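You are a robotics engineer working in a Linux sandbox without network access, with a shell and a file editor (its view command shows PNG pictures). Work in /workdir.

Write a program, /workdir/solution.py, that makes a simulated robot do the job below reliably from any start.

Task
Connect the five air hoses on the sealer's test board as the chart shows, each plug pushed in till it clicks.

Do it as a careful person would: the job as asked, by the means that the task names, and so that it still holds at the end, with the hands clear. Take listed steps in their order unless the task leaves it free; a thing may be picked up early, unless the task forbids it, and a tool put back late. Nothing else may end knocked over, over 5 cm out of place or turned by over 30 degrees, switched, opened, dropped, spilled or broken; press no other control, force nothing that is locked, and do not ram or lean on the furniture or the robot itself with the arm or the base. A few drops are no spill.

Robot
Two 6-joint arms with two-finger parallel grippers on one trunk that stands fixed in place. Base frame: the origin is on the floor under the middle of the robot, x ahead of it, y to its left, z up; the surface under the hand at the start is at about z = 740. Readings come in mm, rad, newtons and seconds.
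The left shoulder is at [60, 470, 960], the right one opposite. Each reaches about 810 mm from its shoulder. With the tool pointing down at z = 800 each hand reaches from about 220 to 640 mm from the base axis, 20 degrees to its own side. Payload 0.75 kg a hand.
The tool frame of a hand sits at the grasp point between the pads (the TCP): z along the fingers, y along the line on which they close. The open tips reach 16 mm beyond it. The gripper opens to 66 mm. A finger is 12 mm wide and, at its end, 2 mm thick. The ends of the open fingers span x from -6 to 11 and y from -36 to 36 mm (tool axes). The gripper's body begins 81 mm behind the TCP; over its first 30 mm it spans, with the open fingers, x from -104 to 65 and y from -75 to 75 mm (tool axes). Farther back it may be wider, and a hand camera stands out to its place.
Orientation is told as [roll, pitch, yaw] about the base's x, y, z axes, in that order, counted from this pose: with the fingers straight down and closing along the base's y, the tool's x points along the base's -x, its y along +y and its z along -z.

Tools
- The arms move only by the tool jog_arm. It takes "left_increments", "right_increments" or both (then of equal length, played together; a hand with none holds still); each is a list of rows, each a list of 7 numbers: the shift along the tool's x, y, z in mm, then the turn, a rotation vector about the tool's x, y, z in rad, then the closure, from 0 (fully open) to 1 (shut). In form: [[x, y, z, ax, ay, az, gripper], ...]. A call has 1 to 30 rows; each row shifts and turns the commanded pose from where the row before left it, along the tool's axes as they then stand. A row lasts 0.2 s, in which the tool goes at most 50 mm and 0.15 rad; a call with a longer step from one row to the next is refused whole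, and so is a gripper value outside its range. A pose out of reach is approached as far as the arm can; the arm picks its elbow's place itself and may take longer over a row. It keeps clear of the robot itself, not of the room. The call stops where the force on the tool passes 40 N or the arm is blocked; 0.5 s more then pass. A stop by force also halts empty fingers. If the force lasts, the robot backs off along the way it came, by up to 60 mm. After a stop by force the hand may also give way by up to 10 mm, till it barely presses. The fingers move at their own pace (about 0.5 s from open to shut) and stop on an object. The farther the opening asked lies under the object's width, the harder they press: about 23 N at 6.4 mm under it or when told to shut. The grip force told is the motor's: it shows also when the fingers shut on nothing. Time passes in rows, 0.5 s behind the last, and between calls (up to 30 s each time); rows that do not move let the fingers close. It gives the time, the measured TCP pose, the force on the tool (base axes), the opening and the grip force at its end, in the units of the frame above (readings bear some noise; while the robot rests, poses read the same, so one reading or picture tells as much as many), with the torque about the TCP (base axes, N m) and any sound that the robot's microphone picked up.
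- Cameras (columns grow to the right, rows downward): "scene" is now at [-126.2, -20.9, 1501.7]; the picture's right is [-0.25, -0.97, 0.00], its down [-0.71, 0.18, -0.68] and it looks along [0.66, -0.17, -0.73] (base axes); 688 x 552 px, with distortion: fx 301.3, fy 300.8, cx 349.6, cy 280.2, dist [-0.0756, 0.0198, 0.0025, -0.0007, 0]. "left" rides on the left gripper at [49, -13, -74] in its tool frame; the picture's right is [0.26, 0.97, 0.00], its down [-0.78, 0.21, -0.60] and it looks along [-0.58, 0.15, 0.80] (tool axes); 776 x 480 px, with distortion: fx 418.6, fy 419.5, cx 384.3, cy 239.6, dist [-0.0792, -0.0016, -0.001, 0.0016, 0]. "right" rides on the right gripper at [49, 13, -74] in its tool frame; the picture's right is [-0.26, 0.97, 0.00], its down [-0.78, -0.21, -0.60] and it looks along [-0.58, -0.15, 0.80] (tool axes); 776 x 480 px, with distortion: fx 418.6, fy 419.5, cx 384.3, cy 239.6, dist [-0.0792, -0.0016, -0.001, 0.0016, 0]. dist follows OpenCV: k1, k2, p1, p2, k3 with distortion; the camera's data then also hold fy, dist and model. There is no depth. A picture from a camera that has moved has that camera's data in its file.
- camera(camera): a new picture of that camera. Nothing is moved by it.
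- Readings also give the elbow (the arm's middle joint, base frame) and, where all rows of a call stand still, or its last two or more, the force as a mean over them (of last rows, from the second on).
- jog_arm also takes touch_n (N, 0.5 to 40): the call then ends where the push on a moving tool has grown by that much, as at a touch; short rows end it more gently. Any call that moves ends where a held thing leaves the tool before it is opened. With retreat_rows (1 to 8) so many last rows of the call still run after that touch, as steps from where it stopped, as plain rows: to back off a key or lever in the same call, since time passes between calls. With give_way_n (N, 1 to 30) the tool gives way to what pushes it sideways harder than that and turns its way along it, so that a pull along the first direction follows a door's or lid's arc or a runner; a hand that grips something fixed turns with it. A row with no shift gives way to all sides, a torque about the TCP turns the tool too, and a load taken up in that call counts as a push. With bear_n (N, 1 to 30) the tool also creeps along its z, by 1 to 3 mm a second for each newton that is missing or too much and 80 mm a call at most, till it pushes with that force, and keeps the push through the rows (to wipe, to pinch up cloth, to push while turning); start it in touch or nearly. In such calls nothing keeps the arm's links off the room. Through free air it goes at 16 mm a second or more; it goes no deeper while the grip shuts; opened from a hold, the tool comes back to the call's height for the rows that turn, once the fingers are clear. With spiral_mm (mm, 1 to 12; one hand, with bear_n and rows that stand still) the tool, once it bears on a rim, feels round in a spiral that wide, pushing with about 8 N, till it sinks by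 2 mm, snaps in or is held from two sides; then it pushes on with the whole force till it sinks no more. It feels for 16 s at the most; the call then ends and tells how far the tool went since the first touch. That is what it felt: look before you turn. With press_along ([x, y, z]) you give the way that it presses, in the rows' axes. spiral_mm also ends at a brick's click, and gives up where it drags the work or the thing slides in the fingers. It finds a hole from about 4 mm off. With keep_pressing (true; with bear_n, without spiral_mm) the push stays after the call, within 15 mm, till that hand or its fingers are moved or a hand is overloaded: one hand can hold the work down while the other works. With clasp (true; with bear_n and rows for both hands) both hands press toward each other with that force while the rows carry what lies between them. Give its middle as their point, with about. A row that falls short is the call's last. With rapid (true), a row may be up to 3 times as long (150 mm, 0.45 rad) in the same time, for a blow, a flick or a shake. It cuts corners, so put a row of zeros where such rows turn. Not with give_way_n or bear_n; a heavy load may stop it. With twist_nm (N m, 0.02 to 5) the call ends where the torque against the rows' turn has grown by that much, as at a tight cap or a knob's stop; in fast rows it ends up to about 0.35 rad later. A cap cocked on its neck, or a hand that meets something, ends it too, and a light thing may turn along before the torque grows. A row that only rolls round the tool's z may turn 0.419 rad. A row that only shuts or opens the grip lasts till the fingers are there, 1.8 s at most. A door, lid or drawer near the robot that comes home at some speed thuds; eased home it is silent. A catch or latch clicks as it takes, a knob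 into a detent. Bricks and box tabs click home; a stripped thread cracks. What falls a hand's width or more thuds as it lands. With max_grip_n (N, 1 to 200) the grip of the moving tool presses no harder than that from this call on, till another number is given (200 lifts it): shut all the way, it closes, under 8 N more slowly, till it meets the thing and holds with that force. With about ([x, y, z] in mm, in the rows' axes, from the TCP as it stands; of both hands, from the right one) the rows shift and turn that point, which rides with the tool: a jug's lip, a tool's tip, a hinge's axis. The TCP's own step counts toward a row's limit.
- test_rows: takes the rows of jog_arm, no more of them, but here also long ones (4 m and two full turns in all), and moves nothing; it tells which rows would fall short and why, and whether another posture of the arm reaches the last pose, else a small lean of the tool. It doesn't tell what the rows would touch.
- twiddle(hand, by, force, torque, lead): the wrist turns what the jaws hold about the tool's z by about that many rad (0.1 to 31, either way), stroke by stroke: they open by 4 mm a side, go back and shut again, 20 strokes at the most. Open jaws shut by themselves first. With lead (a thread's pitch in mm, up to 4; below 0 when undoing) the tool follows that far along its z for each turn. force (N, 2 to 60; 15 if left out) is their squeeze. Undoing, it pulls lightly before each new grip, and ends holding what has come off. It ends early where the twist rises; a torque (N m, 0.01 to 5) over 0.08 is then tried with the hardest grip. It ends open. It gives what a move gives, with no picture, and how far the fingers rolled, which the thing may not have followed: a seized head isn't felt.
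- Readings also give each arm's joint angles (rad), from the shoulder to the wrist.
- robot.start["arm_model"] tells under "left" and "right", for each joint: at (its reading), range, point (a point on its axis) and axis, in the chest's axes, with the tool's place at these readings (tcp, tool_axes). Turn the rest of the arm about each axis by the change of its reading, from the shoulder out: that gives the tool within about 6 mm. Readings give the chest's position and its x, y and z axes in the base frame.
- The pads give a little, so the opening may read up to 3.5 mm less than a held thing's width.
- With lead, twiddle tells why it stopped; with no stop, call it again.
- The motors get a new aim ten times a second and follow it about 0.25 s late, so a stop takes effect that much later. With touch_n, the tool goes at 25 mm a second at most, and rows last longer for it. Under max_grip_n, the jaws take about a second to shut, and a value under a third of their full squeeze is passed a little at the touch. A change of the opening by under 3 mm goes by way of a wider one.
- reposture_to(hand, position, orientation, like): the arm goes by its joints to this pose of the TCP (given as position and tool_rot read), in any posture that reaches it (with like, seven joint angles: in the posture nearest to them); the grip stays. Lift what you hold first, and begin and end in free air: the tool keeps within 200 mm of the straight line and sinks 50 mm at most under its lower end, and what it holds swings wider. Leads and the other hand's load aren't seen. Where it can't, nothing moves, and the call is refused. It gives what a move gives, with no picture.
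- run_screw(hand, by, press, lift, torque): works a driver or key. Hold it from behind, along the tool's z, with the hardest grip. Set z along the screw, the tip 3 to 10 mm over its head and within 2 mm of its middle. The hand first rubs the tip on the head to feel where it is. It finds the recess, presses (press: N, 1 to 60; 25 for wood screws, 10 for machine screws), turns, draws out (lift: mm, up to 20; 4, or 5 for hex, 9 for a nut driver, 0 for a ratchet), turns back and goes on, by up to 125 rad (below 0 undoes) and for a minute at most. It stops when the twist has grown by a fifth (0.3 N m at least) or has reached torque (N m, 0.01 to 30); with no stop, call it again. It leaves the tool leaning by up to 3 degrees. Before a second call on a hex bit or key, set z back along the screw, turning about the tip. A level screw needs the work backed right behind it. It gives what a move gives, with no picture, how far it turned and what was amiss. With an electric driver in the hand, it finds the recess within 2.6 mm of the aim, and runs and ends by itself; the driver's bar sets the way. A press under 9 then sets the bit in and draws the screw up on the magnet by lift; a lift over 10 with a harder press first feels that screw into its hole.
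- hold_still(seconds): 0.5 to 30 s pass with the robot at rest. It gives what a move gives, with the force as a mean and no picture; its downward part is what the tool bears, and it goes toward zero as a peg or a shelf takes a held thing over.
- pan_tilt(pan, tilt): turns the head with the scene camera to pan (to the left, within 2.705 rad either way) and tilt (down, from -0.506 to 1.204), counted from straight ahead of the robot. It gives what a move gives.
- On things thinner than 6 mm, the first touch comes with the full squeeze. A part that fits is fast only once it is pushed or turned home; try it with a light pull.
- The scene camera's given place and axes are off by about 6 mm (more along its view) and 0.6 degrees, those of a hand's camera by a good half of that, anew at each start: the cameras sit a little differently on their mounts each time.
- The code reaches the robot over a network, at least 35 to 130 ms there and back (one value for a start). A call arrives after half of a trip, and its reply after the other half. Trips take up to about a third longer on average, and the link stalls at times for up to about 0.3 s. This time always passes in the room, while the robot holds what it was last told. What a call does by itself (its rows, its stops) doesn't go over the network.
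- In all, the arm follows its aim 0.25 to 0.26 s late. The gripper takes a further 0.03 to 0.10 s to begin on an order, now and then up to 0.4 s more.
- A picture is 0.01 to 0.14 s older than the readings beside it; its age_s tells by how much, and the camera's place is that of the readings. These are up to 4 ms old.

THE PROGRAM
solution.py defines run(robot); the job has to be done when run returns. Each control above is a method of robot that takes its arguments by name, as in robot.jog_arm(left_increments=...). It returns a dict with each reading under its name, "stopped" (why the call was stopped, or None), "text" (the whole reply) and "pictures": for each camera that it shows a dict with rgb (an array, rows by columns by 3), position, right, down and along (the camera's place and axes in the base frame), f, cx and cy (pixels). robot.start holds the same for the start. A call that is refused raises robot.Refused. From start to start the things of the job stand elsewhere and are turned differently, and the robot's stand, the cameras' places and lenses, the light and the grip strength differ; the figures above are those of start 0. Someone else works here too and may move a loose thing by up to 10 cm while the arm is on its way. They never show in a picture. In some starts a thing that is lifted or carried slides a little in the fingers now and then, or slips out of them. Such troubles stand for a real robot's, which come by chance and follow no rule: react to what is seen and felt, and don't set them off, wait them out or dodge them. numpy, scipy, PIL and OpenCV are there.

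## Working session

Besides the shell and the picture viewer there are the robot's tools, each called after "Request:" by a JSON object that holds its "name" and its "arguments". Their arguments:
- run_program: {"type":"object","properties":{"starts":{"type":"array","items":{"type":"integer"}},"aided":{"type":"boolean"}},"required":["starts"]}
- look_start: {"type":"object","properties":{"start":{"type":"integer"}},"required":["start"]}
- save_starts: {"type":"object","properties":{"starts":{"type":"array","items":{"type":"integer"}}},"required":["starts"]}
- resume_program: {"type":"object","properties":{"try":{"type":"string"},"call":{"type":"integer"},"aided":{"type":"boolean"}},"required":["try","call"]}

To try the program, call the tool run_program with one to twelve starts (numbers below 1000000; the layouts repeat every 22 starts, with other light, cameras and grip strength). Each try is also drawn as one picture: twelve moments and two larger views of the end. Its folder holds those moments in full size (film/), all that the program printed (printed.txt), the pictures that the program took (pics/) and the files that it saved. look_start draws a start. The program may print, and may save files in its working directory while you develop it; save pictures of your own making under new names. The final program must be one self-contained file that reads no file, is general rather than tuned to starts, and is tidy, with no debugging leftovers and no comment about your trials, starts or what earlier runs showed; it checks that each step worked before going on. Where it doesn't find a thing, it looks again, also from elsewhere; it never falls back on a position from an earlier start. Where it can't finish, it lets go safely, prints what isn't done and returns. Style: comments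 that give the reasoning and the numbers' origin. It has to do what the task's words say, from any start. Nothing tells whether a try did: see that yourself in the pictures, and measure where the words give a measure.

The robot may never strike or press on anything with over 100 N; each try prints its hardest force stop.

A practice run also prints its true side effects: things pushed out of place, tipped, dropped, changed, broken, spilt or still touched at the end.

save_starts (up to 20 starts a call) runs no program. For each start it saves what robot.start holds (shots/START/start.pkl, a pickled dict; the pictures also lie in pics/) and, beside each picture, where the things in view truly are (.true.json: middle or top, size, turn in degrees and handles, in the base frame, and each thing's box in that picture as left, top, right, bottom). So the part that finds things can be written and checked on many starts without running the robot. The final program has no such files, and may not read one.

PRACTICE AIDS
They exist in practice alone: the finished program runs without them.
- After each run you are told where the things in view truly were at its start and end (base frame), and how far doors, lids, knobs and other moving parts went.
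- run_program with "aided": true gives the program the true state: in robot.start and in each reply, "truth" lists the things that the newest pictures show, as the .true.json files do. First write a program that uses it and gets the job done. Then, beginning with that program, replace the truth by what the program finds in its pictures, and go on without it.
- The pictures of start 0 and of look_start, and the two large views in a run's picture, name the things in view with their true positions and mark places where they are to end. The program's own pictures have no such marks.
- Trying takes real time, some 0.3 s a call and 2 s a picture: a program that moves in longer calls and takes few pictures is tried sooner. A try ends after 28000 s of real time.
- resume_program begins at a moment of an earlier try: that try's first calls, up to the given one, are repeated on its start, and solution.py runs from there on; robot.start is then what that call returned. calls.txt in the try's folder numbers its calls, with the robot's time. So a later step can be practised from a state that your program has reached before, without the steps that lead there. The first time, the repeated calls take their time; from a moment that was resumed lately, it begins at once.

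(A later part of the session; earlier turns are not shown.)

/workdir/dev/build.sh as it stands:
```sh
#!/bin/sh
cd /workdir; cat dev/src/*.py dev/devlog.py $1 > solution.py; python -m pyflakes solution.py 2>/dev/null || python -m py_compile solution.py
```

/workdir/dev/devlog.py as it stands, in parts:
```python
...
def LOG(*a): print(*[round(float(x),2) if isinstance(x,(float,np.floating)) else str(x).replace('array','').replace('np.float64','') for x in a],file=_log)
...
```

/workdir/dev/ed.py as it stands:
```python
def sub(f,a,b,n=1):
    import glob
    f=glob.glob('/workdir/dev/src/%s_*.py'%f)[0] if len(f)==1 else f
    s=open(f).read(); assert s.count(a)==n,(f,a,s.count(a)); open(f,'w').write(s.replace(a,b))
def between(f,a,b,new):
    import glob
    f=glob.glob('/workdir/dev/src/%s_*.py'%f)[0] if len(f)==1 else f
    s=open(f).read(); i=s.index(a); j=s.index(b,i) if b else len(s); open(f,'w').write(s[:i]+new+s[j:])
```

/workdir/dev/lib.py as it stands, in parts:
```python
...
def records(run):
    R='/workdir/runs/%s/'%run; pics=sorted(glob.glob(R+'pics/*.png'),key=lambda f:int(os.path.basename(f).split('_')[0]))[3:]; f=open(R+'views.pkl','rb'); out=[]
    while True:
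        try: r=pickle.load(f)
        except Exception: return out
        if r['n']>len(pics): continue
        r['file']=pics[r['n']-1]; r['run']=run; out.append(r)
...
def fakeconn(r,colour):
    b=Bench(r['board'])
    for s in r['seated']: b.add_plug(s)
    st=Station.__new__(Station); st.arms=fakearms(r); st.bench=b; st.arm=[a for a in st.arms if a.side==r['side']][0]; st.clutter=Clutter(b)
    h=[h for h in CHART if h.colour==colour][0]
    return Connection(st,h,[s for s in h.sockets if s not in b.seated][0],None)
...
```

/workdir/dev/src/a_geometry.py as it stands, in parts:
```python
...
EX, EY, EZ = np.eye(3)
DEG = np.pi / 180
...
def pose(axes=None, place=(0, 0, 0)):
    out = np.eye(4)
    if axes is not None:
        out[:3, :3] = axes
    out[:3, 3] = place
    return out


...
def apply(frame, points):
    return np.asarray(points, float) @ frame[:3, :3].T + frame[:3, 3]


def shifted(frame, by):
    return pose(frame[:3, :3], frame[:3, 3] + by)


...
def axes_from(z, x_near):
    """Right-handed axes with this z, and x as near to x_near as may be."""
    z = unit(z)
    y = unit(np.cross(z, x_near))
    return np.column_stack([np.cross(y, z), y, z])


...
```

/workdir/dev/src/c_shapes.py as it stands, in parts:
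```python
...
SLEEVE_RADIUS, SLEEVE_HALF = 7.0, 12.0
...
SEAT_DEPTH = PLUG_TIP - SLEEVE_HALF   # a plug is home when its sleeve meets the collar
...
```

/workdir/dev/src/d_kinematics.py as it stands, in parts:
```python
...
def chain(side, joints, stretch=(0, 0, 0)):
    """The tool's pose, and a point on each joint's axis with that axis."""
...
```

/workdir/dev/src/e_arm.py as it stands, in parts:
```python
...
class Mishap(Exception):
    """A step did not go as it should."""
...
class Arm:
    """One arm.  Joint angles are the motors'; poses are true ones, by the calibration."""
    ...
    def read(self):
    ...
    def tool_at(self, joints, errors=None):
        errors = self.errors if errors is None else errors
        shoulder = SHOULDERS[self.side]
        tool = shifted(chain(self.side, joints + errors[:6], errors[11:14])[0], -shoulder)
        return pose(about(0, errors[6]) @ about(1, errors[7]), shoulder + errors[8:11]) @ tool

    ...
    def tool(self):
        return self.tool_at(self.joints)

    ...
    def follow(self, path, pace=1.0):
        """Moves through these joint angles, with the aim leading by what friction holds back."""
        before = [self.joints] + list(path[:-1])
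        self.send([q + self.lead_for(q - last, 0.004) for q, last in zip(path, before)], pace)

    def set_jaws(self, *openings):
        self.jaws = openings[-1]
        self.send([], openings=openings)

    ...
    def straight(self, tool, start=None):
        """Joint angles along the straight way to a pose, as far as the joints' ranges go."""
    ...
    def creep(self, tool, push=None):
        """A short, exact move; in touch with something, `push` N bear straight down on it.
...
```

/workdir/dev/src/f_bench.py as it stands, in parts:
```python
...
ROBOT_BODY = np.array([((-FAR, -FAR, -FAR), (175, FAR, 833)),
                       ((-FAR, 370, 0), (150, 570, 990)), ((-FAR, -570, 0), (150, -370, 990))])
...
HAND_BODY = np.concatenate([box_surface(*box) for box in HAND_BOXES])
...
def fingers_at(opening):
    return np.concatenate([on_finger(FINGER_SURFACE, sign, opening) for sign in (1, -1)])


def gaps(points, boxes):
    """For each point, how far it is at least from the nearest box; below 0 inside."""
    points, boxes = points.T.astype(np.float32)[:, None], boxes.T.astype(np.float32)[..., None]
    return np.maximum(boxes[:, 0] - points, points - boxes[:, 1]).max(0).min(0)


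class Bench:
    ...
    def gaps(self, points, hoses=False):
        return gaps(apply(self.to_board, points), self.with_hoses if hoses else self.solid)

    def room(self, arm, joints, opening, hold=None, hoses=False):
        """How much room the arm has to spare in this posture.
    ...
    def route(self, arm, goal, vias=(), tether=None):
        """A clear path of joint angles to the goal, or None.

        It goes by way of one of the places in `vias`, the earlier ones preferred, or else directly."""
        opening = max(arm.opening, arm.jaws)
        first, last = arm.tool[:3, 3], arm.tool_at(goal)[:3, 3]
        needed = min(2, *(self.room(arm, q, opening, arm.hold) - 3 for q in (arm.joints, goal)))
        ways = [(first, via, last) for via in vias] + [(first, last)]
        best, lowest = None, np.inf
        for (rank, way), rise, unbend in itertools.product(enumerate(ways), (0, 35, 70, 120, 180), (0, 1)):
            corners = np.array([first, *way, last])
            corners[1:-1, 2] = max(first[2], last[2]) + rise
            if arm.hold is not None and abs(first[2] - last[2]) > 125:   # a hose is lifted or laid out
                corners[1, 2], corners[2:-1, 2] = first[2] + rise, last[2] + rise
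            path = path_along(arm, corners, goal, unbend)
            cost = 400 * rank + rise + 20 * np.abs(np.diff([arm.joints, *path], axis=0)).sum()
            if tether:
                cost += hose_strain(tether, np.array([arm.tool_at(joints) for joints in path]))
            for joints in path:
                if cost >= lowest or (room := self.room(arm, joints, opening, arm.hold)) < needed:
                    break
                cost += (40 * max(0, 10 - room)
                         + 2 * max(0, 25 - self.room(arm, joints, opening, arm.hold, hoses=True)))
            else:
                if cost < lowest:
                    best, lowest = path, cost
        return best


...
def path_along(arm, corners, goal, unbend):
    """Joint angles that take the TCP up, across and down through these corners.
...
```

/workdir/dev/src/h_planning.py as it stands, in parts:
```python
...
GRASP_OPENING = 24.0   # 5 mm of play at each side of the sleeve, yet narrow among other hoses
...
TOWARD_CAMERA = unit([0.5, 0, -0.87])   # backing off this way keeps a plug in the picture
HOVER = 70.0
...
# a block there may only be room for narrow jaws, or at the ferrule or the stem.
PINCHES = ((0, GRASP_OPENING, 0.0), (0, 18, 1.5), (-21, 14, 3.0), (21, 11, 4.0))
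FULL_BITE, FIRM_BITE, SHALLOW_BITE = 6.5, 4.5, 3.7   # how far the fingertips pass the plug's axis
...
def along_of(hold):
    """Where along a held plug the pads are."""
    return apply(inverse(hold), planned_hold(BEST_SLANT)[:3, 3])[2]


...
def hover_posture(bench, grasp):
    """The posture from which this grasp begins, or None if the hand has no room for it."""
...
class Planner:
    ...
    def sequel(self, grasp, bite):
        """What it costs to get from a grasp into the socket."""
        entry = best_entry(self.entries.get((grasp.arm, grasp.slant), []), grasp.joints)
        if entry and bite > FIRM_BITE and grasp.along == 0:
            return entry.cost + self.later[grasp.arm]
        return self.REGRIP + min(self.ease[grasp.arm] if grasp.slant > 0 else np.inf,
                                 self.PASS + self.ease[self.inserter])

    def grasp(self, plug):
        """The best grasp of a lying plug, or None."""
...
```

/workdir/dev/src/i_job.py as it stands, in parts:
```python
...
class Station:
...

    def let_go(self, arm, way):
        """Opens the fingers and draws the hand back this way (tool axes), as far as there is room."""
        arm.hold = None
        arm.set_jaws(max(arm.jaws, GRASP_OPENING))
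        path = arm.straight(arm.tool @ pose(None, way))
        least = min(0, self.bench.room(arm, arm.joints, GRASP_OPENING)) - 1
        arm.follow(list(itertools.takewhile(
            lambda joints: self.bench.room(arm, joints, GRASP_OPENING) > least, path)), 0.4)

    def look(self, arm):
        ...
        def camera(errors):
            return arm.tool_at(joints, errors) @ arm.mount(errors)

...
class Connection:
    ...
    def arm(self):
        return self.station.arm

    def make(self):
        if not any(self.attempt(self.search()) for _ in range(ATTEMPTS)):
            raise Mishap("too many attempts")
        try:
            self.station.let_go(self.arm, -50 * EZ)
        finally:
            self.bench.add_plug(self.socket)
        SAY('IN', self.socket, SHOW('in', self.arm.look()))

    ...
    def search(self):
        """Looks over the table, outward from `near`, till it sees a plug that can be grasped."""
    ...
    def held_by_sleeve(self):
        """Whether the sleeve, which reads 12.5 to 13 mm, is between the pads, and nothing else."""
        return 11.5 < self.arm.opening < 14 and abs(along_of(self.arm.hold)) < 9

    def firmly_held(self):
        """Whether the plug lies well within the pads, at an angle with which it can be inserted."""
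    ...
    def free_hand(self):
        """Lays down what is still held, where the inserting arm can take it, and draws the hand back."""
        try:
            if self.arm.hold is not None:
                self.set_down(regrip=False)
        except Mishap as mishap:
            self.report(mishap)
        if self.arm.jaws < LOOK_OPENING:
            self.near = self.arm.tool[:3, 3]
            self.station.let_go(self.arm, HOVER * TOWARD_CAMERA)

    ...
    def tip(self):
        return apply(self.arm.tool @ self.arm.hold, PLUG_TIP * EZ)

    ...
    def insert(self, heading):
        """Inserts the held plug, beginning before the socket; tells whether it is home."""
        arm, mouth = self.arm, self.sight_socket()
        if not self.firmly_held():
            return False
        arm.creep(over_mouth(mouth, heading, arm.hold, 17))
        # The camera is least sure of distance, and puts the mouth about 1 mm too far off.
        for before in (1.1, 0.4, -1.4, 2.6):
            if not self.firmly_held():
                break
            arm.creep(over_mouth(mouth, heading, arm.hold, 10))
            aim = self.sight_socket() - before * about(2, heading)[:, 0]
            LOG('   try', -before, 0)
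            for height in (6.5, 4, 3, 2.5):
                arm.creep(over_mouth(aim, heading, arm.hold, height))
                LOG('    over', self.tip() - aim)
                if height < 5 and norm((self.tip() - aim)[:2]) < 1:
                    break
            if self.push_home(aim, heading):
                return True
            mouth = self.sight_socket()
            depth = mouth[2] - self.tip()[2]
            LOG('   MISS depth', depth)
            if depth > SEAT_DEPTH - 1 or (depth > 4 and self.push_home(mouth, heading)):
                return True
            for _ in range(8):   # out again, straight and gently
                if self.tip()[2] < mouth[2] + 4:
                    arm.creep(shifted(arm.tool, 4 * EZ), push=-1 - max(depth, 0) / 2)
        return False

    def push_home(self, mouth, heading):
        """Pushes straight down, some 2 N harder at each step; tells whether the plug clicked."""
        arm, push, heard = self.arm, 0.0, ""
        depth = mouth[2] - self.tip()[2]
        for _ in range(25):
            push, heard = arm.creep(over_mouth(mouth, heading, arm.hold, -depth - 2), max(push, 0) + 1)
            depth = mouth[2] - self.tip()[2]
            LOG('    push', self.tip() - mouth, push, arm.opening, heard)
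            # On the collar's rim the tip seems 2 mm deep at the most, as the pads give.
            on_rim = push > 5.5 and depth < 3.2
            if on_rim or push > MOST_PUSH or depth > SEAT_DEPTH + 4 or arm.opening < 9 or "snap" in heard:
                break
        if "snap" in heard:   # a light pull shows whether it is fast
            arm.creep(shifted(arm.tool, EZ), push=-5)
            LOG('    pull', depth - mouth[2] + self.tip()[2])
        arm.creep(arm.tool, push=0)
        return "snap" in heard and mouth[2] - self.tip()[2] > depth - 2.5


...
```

View /workdir/tmp/a.png

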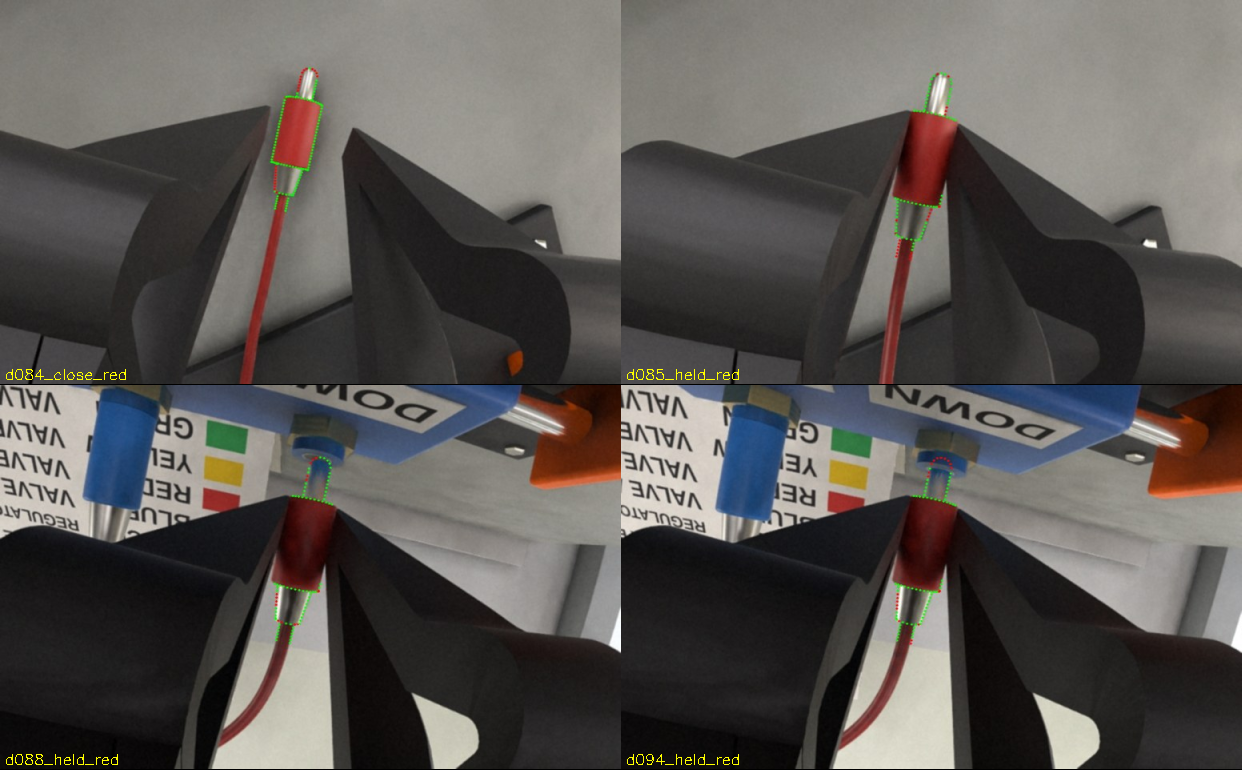

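```bash
cd /workdir; cat > solution.py <<'EOF'
import cv2
def run(robot):
    s=robot.start
    print({k:s[k] for k in s if k.startswith('left_')})
    for c in ('left','scene','right'):
        r=robot.camera(camera=c); cv2.imwrite('z_%s.png'%c,r['pictures'][c]['rgb'][...,::-1])
EOF

```

```text
(no output)
```

Request:
{"name": "resume_program", "arguments": {"try": "017_start59", "call": 415}}

```text
start 59: the program ran to its end; ended at 636 s after 3 calls; force stops 0; side effects: air red hose b is still touched; picture: runs/018_start59/film.png
truly, at the start (base frame, mm): black air hose middle [315.0, 109.0, 744.0]; black hose plug middle [311.0, 257.0, 747.0], turned 117.0 degrees; black hose plug middle [319.0, -39.0, 747.0], turned 101.0 degrees; blue air hose middle [279.0, 266.0, 743.0]; blue hose plug middle [274.0, 444.0, 747.0], turned 101.0 degrees; blue hose plug middle [284.0, 88.0, 747.0], turned 124.0 degrees; red air hose middle [241.0, -180.0, 743.0]; red hose plug middle [257.0, -3.0, 747.0], turned 103.0 degrees; red hose plug middle [226.0, -358.0, 747.0], turned 105.0 degrees; yellow hose plug middle [220.0, 351.0, 747.0], turned 113.0 degrees; green air hose middle [307.0, -152.0, 743.0]; green hose plug middle [292.0, 26.0, 747.0], turned 109.0 degrees; green hose plug middle [323.0, -329.0, 747.0], turned 112.0 degrees; air line chart middle [747.0, 83.0, 873.0], turned -86.0 degrees
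truly, at the end (base frame, mm): black air hose middle [507.0, 65.0, 876.0]; black hose plug middle [545.0, 40.0, 803.0], turned 85.0 degrees; black hose plug middle [445.0, 70.0, 797.0], turned -170.0 degrees; blue air hose middle [522.0, 186.0, 869.0]; red air hose middle [448.0, 194.0, 829.0]; red hose plug middle [445.0, 110.0, 797.0], turned 18.0 degrees; red hose plug middle [330.0, 272.0, 816.0], turned 57.0 degrees; yellow air hose middle [215.0, 173.0, 744.0]; green air hose middle [510.0, -49.0, 882.0]; green hose plug middle [445.0, -10.0, 797.0], turned 2.0 degrees; green hose plug middle [520.0, -110.0, 803.0], turned -162.0 degrees; air line chart middle [747.0, 83.0, 873.0], turned -86.0 degrees
{'left_position': [327.2, 264.6, 822.1], 'left_tool_rot': [-0.019, 0.497, -1.258], 'left_force': [1.0, -0.6, -3.3], 'left_moment': [-0.11, -0.11, -0.03], 'left_gripper_width': 25.0, 'left_finger_force': 3.8, 'left_joint angles': [0.777, 0.496, 0.0, 1.796, -0.213, 1.314, -0.375], 'left_elbow': [199.0, 333.2, 1195.9]}
```

```bash
cd /workdir; dev/build.sh; cd runs/018_start59; python -c "
import cv2,numpy as np
a=cv2.imread('z_left.png'); b=cv2.imread('z_scene.png')[150:350,60:300]; b=cv2.resize(b,(576,480)); cv2.imwrite('/workdir/tmp/a.png',np.hstack([a,b]))"
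```

```text
(no output)
```

View /workdir/tmp/a.png

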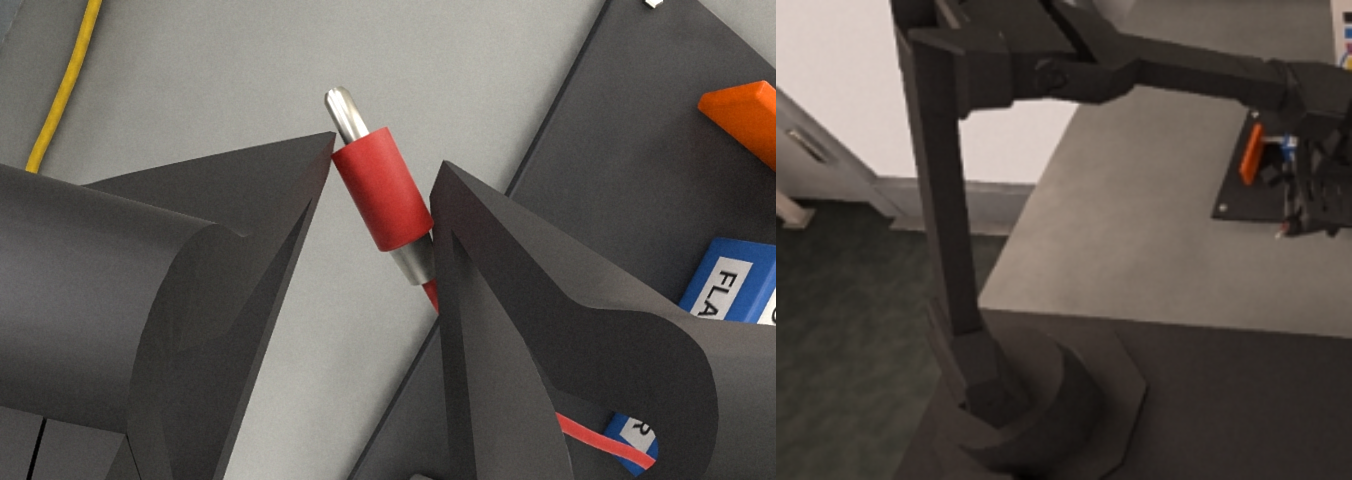

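```bash
cd /workdir; for s in 56 58 65; do grep -B3 "no clear" runs/017_start$s/log.txt | cut -c1-130 | head -2; done; grep -B6 "no room" runs/017_start57/log.txt | cut -c1-130; grep -B3 -A3 "note" runs/017_start58/log.txt | cut -c1-330; cat > /tmp/t.py <<'EOF'
import sys,glob,re
sys.path.insert(0,'/workdir/dev')
from lib import *
import lib
for run in ('016_start48','017_start56','017_start58','017_start65'):
    L=open('/workdir/runs/%s/log.txt'%run).read().split('\n'); i=[k for k,l in enumerate(L) if 'no clear' in l][0]
    n=int(L[i-3].split()[0][1:]); m=re.search(r'\[(.*?)\] \[(.*?)\]',L[i-2])
    r=[r for r in records(run) if r['n']==n][0]
    c=fakeconn(r,'red'); arm=c.arm
    f=pose(axes_from(np.array(m[2].split(),float),EZ),np.array(m[1].split(),float))
    g=c.planner.grasp(f); q=hover_posture(c.bench,g); print(run,np.round(arm.joints/DEG),np.round(q/DEG),g.slant/DEG,g.cost)
    arm.opening=66; arm.jaws=40
    b=c.bench; first,last=arm.tool[:3,3],arm.tool_at(q)[:3,3]
    co=np.array([first,first,last,last]); co[1:-1,2]=max(first[2],last[2])+70
    p=path_along(arm,co,q,0); rr=[b.room(arm,x,66) for x in p]; w=p[np.argmin(rr)]
    pts=np.concatenate([fingers_at(66), HAND_BODY]); T=arm.tool_at(w)
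    for t in (shifted(T,-arm.errors[8:11]),chain(arm.side,w)[0]):
        gg=gaps(apply(t,pts),ROBOT_BODY); print('  ',int(min(rr)),T[:3,3],pts[gg.argmin()],apply(t,pts[gg.argmin()]),gg.min(), b.route(arm,q) is not None)
EOF
python /tmp/t.py
```

```text
  d069 search [248. -31.] [(([273., -80., 747.]), ([ 0.,  1., -0.]), (0.74))]
 pick right red [ 262.5 -433.5  747.4] [-0. -1.  0.] slant 57.0 lean 0.0 along 0 24.0 cost 4.26
  d072 search [ 349. -318.] [(([ 258., -537.,  747.]), ([ 0.1, -1. , -0. ]), (0.77))]
 pick right red [ 258.7 -537.2  747.6] [ 0.1 -1.   0. ] slant 57.0 lean 0.0 along 0 24.0 cost 4.27
  d075 search [232. -48.] [(([ 232., -145.,  746.]), ([0. , 1. , 0.1]), (0.76))]
 pick right red [ 225.8 -498.4  747.6] [-0. -1.  0.] slant 90.0 lean -10.0 along 0 24.0 cost 7.72
  d091 search [279. -97.] [(([268., -17., 749.]), ([-0.2, -1. , -0.1]), (0.75))]
 pick right yellow [268.5 -16.6 749. ] [-0.2 -1.  -0.1] slant 65.0 lean 0.0 along 0 24.0 cost 1.67
  travel right 15 [ 68.  51.  56.  -9.  90. -17.] lag [ 3.  8. -3.  3. -2.  1.]
   d092 plug 0.72 True [268.7 -15.5 746.6] [ -8.3 -56.7  -1.3]
   d093 close 0.73 True [268.6 -15.4 747.9] [ -8.5 -56.7  -0.2]
M valve C
MISHAP the hand has no room at the plug
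  travel left 20 [ 69.  39.  50. 166. -73.  41.] lag [ 1. -3.  7. -3. 10.  6.]
  d053 search [312. -93.] [(([ 332., -136.,  747.]), ([-0.,  1., -0.]), (0.71))]
 pick right green [ 331.6 -135.7  747.1] [-0.  1. -0.] slant 57.0 lean 0.0 along 0 24.0 cost 1.16
   note 308.2 ["left hand out of reach, approached as far as the arm can: row 25 (row 25: the arm can't take that pose from this posture; short by 24.0 mm and 0.105 rad)"]
take_aim left True [ -0.3 -16.3  -6.8   0.3   1.9  -1.3]
  travel right 19 [ 38.  21. 117.  53.  33.  83.] lag [ 3. 10. -6.  1.  1.  7.]
   d054 plug 0.71 True [ 332.3 -135.5  748.3] [-2.4 57.2  1.7]
016_start48 [ 52.  41.  46.  19. 106.  53.] [ 33.   9. 143. -38.  57. -32.] 57.0 4.277501109961326
   -1 [ 271.22 -461.61  951.33] [  19.4   75.  -103. ] [ 158.5  -443.62  998.23] 8.504761 False
   -1 [ 271.22 -461.61  951.33] [ 33.    75.   -93.67] [ 155.59 -459.03  994.04] 5.593292 False
017_start56 [ 58.  39.  50.  15. 102.  58.] [ 38.   8. 141. -33.  57. -31.] 57.0 4.269626654582957
   -1 [ 262.46 -420.42  920.86] [  33.   75. -103.] [ 156.37 -421.58  994.67] 6.3715363 False
   -1 [ 262.46 -420.42  920.86] [  33.   75. -103.] [ 155.48 -426.8   993.69] 5.483261 False
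017_start58 [24. 17. 87.  8. 95. 23.] [ 18.   1. 151. -47.  46. -39.] 57.0 4.277630455672377
   -12 [ 257.37 -524.18  948.14] [  19.4   75.  -103. ] [ 144.69 -498.26  981.3 ] -5.305008 False
   -12 [ 257.37 -524.18  948.14] [  33.   75. -103.] [ 141.31 -510.46  984.15] -5.845154 False
017_start65 [58. 33. 59. 15. 98. 59.] [ -14.   -2.  147.   -6.   45. -102.] 90.0 7.718387854472682
   -24 [ 238.13 -529.66  950.61] [-35.    75.   -84.33] [ 135.39 -479.08  975.74] -14.262817 False
   -24 [ 238.13 -529.66  950.61] [-35.    75.   -84.33] [ 131.68 -483.9   972.74] -17.25647 False
```

```bash
cd /workdir; cat > /tmp/e.py <<'EOF'
import sys; sys.path.insert(0,'/workdir/dev')
from ed import *
sub('h','PINCHES = ((0, GRASP_OPENING, 0.0), (0, 18, 1.5),','PINCHES = ((-2, GRASP_OPENING, 0.0), (-2, 18, 1.5),')
sub('h','grasp.along == 0:','abs(grasp.along) < SLEEVE_HALF:')
sub('i','''        """Whether the sleeve, which reads 12.5 to 13 mm, is between the pads, and nothing else."""
        return 11.5 < self.arm.opening < 14 and abs(along_of(self.arm.hold)) < 9''','''        """Whether the sleeve, which reads 12.5 to 13 mm, is between the pads, and nothing else.

        Pads more than 5 mm ahead of its middle would meet the socket's collar before the click."""
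        return 11.5 < self.arm.opening < 14 and -9 < along_of(self.arm.hold) < 5''')
sub('i','''            if depth > SEAT_DEPTH - 1 or (depth > 4 and self.push_home(mouth, heading)):
                return True''','''            # It may have slid into the hole as the push eased, or have clicked unheard.
            if depth > 1.8 and (self.push_home(mouth, heading) or depth > SEAT_DEPTH - 0.5):
                return True''')
sub('i','''        if "snap" in heard:   # a light pull shows whether it is fast
''','''        if "snap" in heard:   # on to its stop; then a light pull shows whether it is fast
            arm.creep(shifted(arm.tool, -EZ), push + 2)
            LOG('    stop', self.tip() - mouth)
''')
sub('i','''    def let_go(self, arm, way):
        """Opens the fingers and draws the hand back this way (tool axes), as far as there is room."""
        arm.hold = None
        arm.set_jaws(max(arm.jaws, GRASP_OPENING))
        path = arm.straight(arm.tool @ pose(None, way))
        least = min(0, self.bench.room(arm, arm.joints, GRASP_OPENING)) - 1
        arm.follow(list(itertools.takewhile(
            lambda joints: self.bench.room(arm, joints, GRASP_OPENING) > least, path)), 0.4)
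''','''    def let_go(self, arm, way, widest):
        """Opens the fingers and draws the hand back this way (tool axes), both as far as there is room."""
        arm.hold = None
        least = min(0, self.bench.room(arm, arm.joints, GRASP_OPENING)) - 2
        arm.set_jaws(next(opening for opening in np.linspace(widest, GRASP_OPENING, 5)
                          if self.bench.room(arm, arm.joints, opening) > least))
        path = arm.straight(arm.tool @ pose(None, way))
        arm.follow(list(itertools.takewhile(
            lambda joints: self.bench.room(arm, joints, arm.jaws) > least, path)), 0.4)
''')
sub('i','self.station.let_go(self.arm, -50 * EZ)','self.station.let_go(self.arm, -50 * EZ, GRASP_OPENING)')
sub('i','''            self.station.let_go(self.arm, HOVER * TOWARD_CAMERA)''','''            # Wider than a plug is long, or its hose may swing it round and wedge it in the gap.
            self.station.let_go(self.arm, HOVER * TOWARD_CAMERA, 50)''')
sub('f','''        for (rank, way), rise, unbend in itertools.product(enumerate(ways), (0, 35, 70, 120, 180), (0, 1)):
            corners = np.array([first, *way, last])
''','''        for ahead, (rank, way), rise, unbend in itertools.product(
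                (0, 350), enumerate(ways), (0, 35, 70, 120, 180), (0, 1)):
            if ahead + 400 * rank + rise >= lowest:
                continue
            corners = np.array([first, *way, last])
            corners[1:-1, 0] = np.maximum(corners[1:-1, 0], ahead)   # a detour round the arm's foot
''')
sub('f','cost = 400 * rank + rise + 20','cost = ahead + 400 * rank + rise + 20')
EOF
python /tmp/e.py; dev/build.sh; python /tmp/t.py | grep -o "True\|False" | tr '\n' ' '; awk '/^== red valve/{on=1} on' runs/017_start60/log.txt | grep "over\|push\|try\|board\|held\|MISS" | head -38 | sed 's/[][(),]//g;s/  */ /g' | awk '/push/{p=$0;n++;next} {if(p)print n,p; p="";n=0; print}'; ls runs/017_start60 | grep "held_red" | head -5
```

```text
True True True True True True True True  d082 held 0.69 True w 12.8 0.4 0.2 11.9 56.27
 d083 held 0.59 True w 12.8 0.6 0.5 12.1 57.94
 d085 board 0.38 205 0.2 -0. 0.1 0.2 0.3 0.1
 d085 held 0.64 True w 12.8 0.3 0.3 12.4 58.45
 d086 board 0.36 158 0. 0.1 0.1 -0. -0. 0.1
 d086 held 0.61 True w 12.8 0.7 0.3 12. 58.31
 try -1.1 0
 over 0.6 -1.1 5.5
 over 1.1 0.2 4.6
 over -2. -0.7 -0.2
 over -0.2 -1. 1.3
4  push 1.3 -0.4 -1.1 6.4 12.8 
 d087 board 0.31 138 0. 0.1 0.1 -0.2 -0.3 -0.1
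 d087 held 0.63 True w 12.8 0.7 0.3 12. 58.61
 MISS depth 0.93
 d088 board 0.34 148 0.1 0.1 -0. -0.4 0.2 0.2
 d088 held 0.64 True w 12.8 0.7 0.3 11.7 57.73
 try -0.4 0
 over -1.8 -3. 1.1
 over -0.5 -0.9 2.4
 over 1.6 1. 4.9
 over 0.3 -0.6 3.2
4  push 1.1 -0.1 -0.7 5.74 12.8 
 d089 board 0.31 141 0. 0.1 0.1 -0.2 -0.1 0.2
 d089 held 0.61 True w 12.8 0.6 0.3 12. 58.48
 MISS depth 0.39
 d090 board 0.36 153 0.2 0.1 0. 0.1 -0.3 0.3
 d090 held 0.62 True w 12.8 0.7 0.3 11.7 57.57
 try 1.4 0
 over -0.2 -1.4 6.1
 over -0.4 -1.4 3.6
 over 0.4 0. 2.6
d082_held_red.jpg
d083_held_red.jpg
d085_held_red.jpg
d086_held_red.jpg
d087_held_red.jpg
```

```bash
cd /workdir; cat > dev/x_drop.py <<'EOF'
_follow=Arm.follow; _drops=[]; _rng=[]
def _follow2(self,path,pace=1.0):
    if not _rng: _rng.append(np.random.default_rng(int(abs(self.told_mount[0,3]+self.link.robot.start['pictures']['scene']['f'])*1000)))
    g=_rng[0]
    if self.hold is not None and len(path)>6 and pace==0.8 and len(_drops)<5 and g.random()<0.27:
        k=int(len(path)*(0.3+0.7*g.random()))+1
        _follow(self,path[:k],pace); self.set_jaws(40); self.set_jaws(0); _drops.append(1)
        LOG('DROP',self.tool[:3,3]); print('DROP',end=' ')
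        raise Mishap('dropped')
    _follow(self,path,pace)
Arm.follow=_follow2
EOF
dev/build.sh dev/x_drop.py; cp -r dev/src dev/src_bak3
```

```text
(no output)
```

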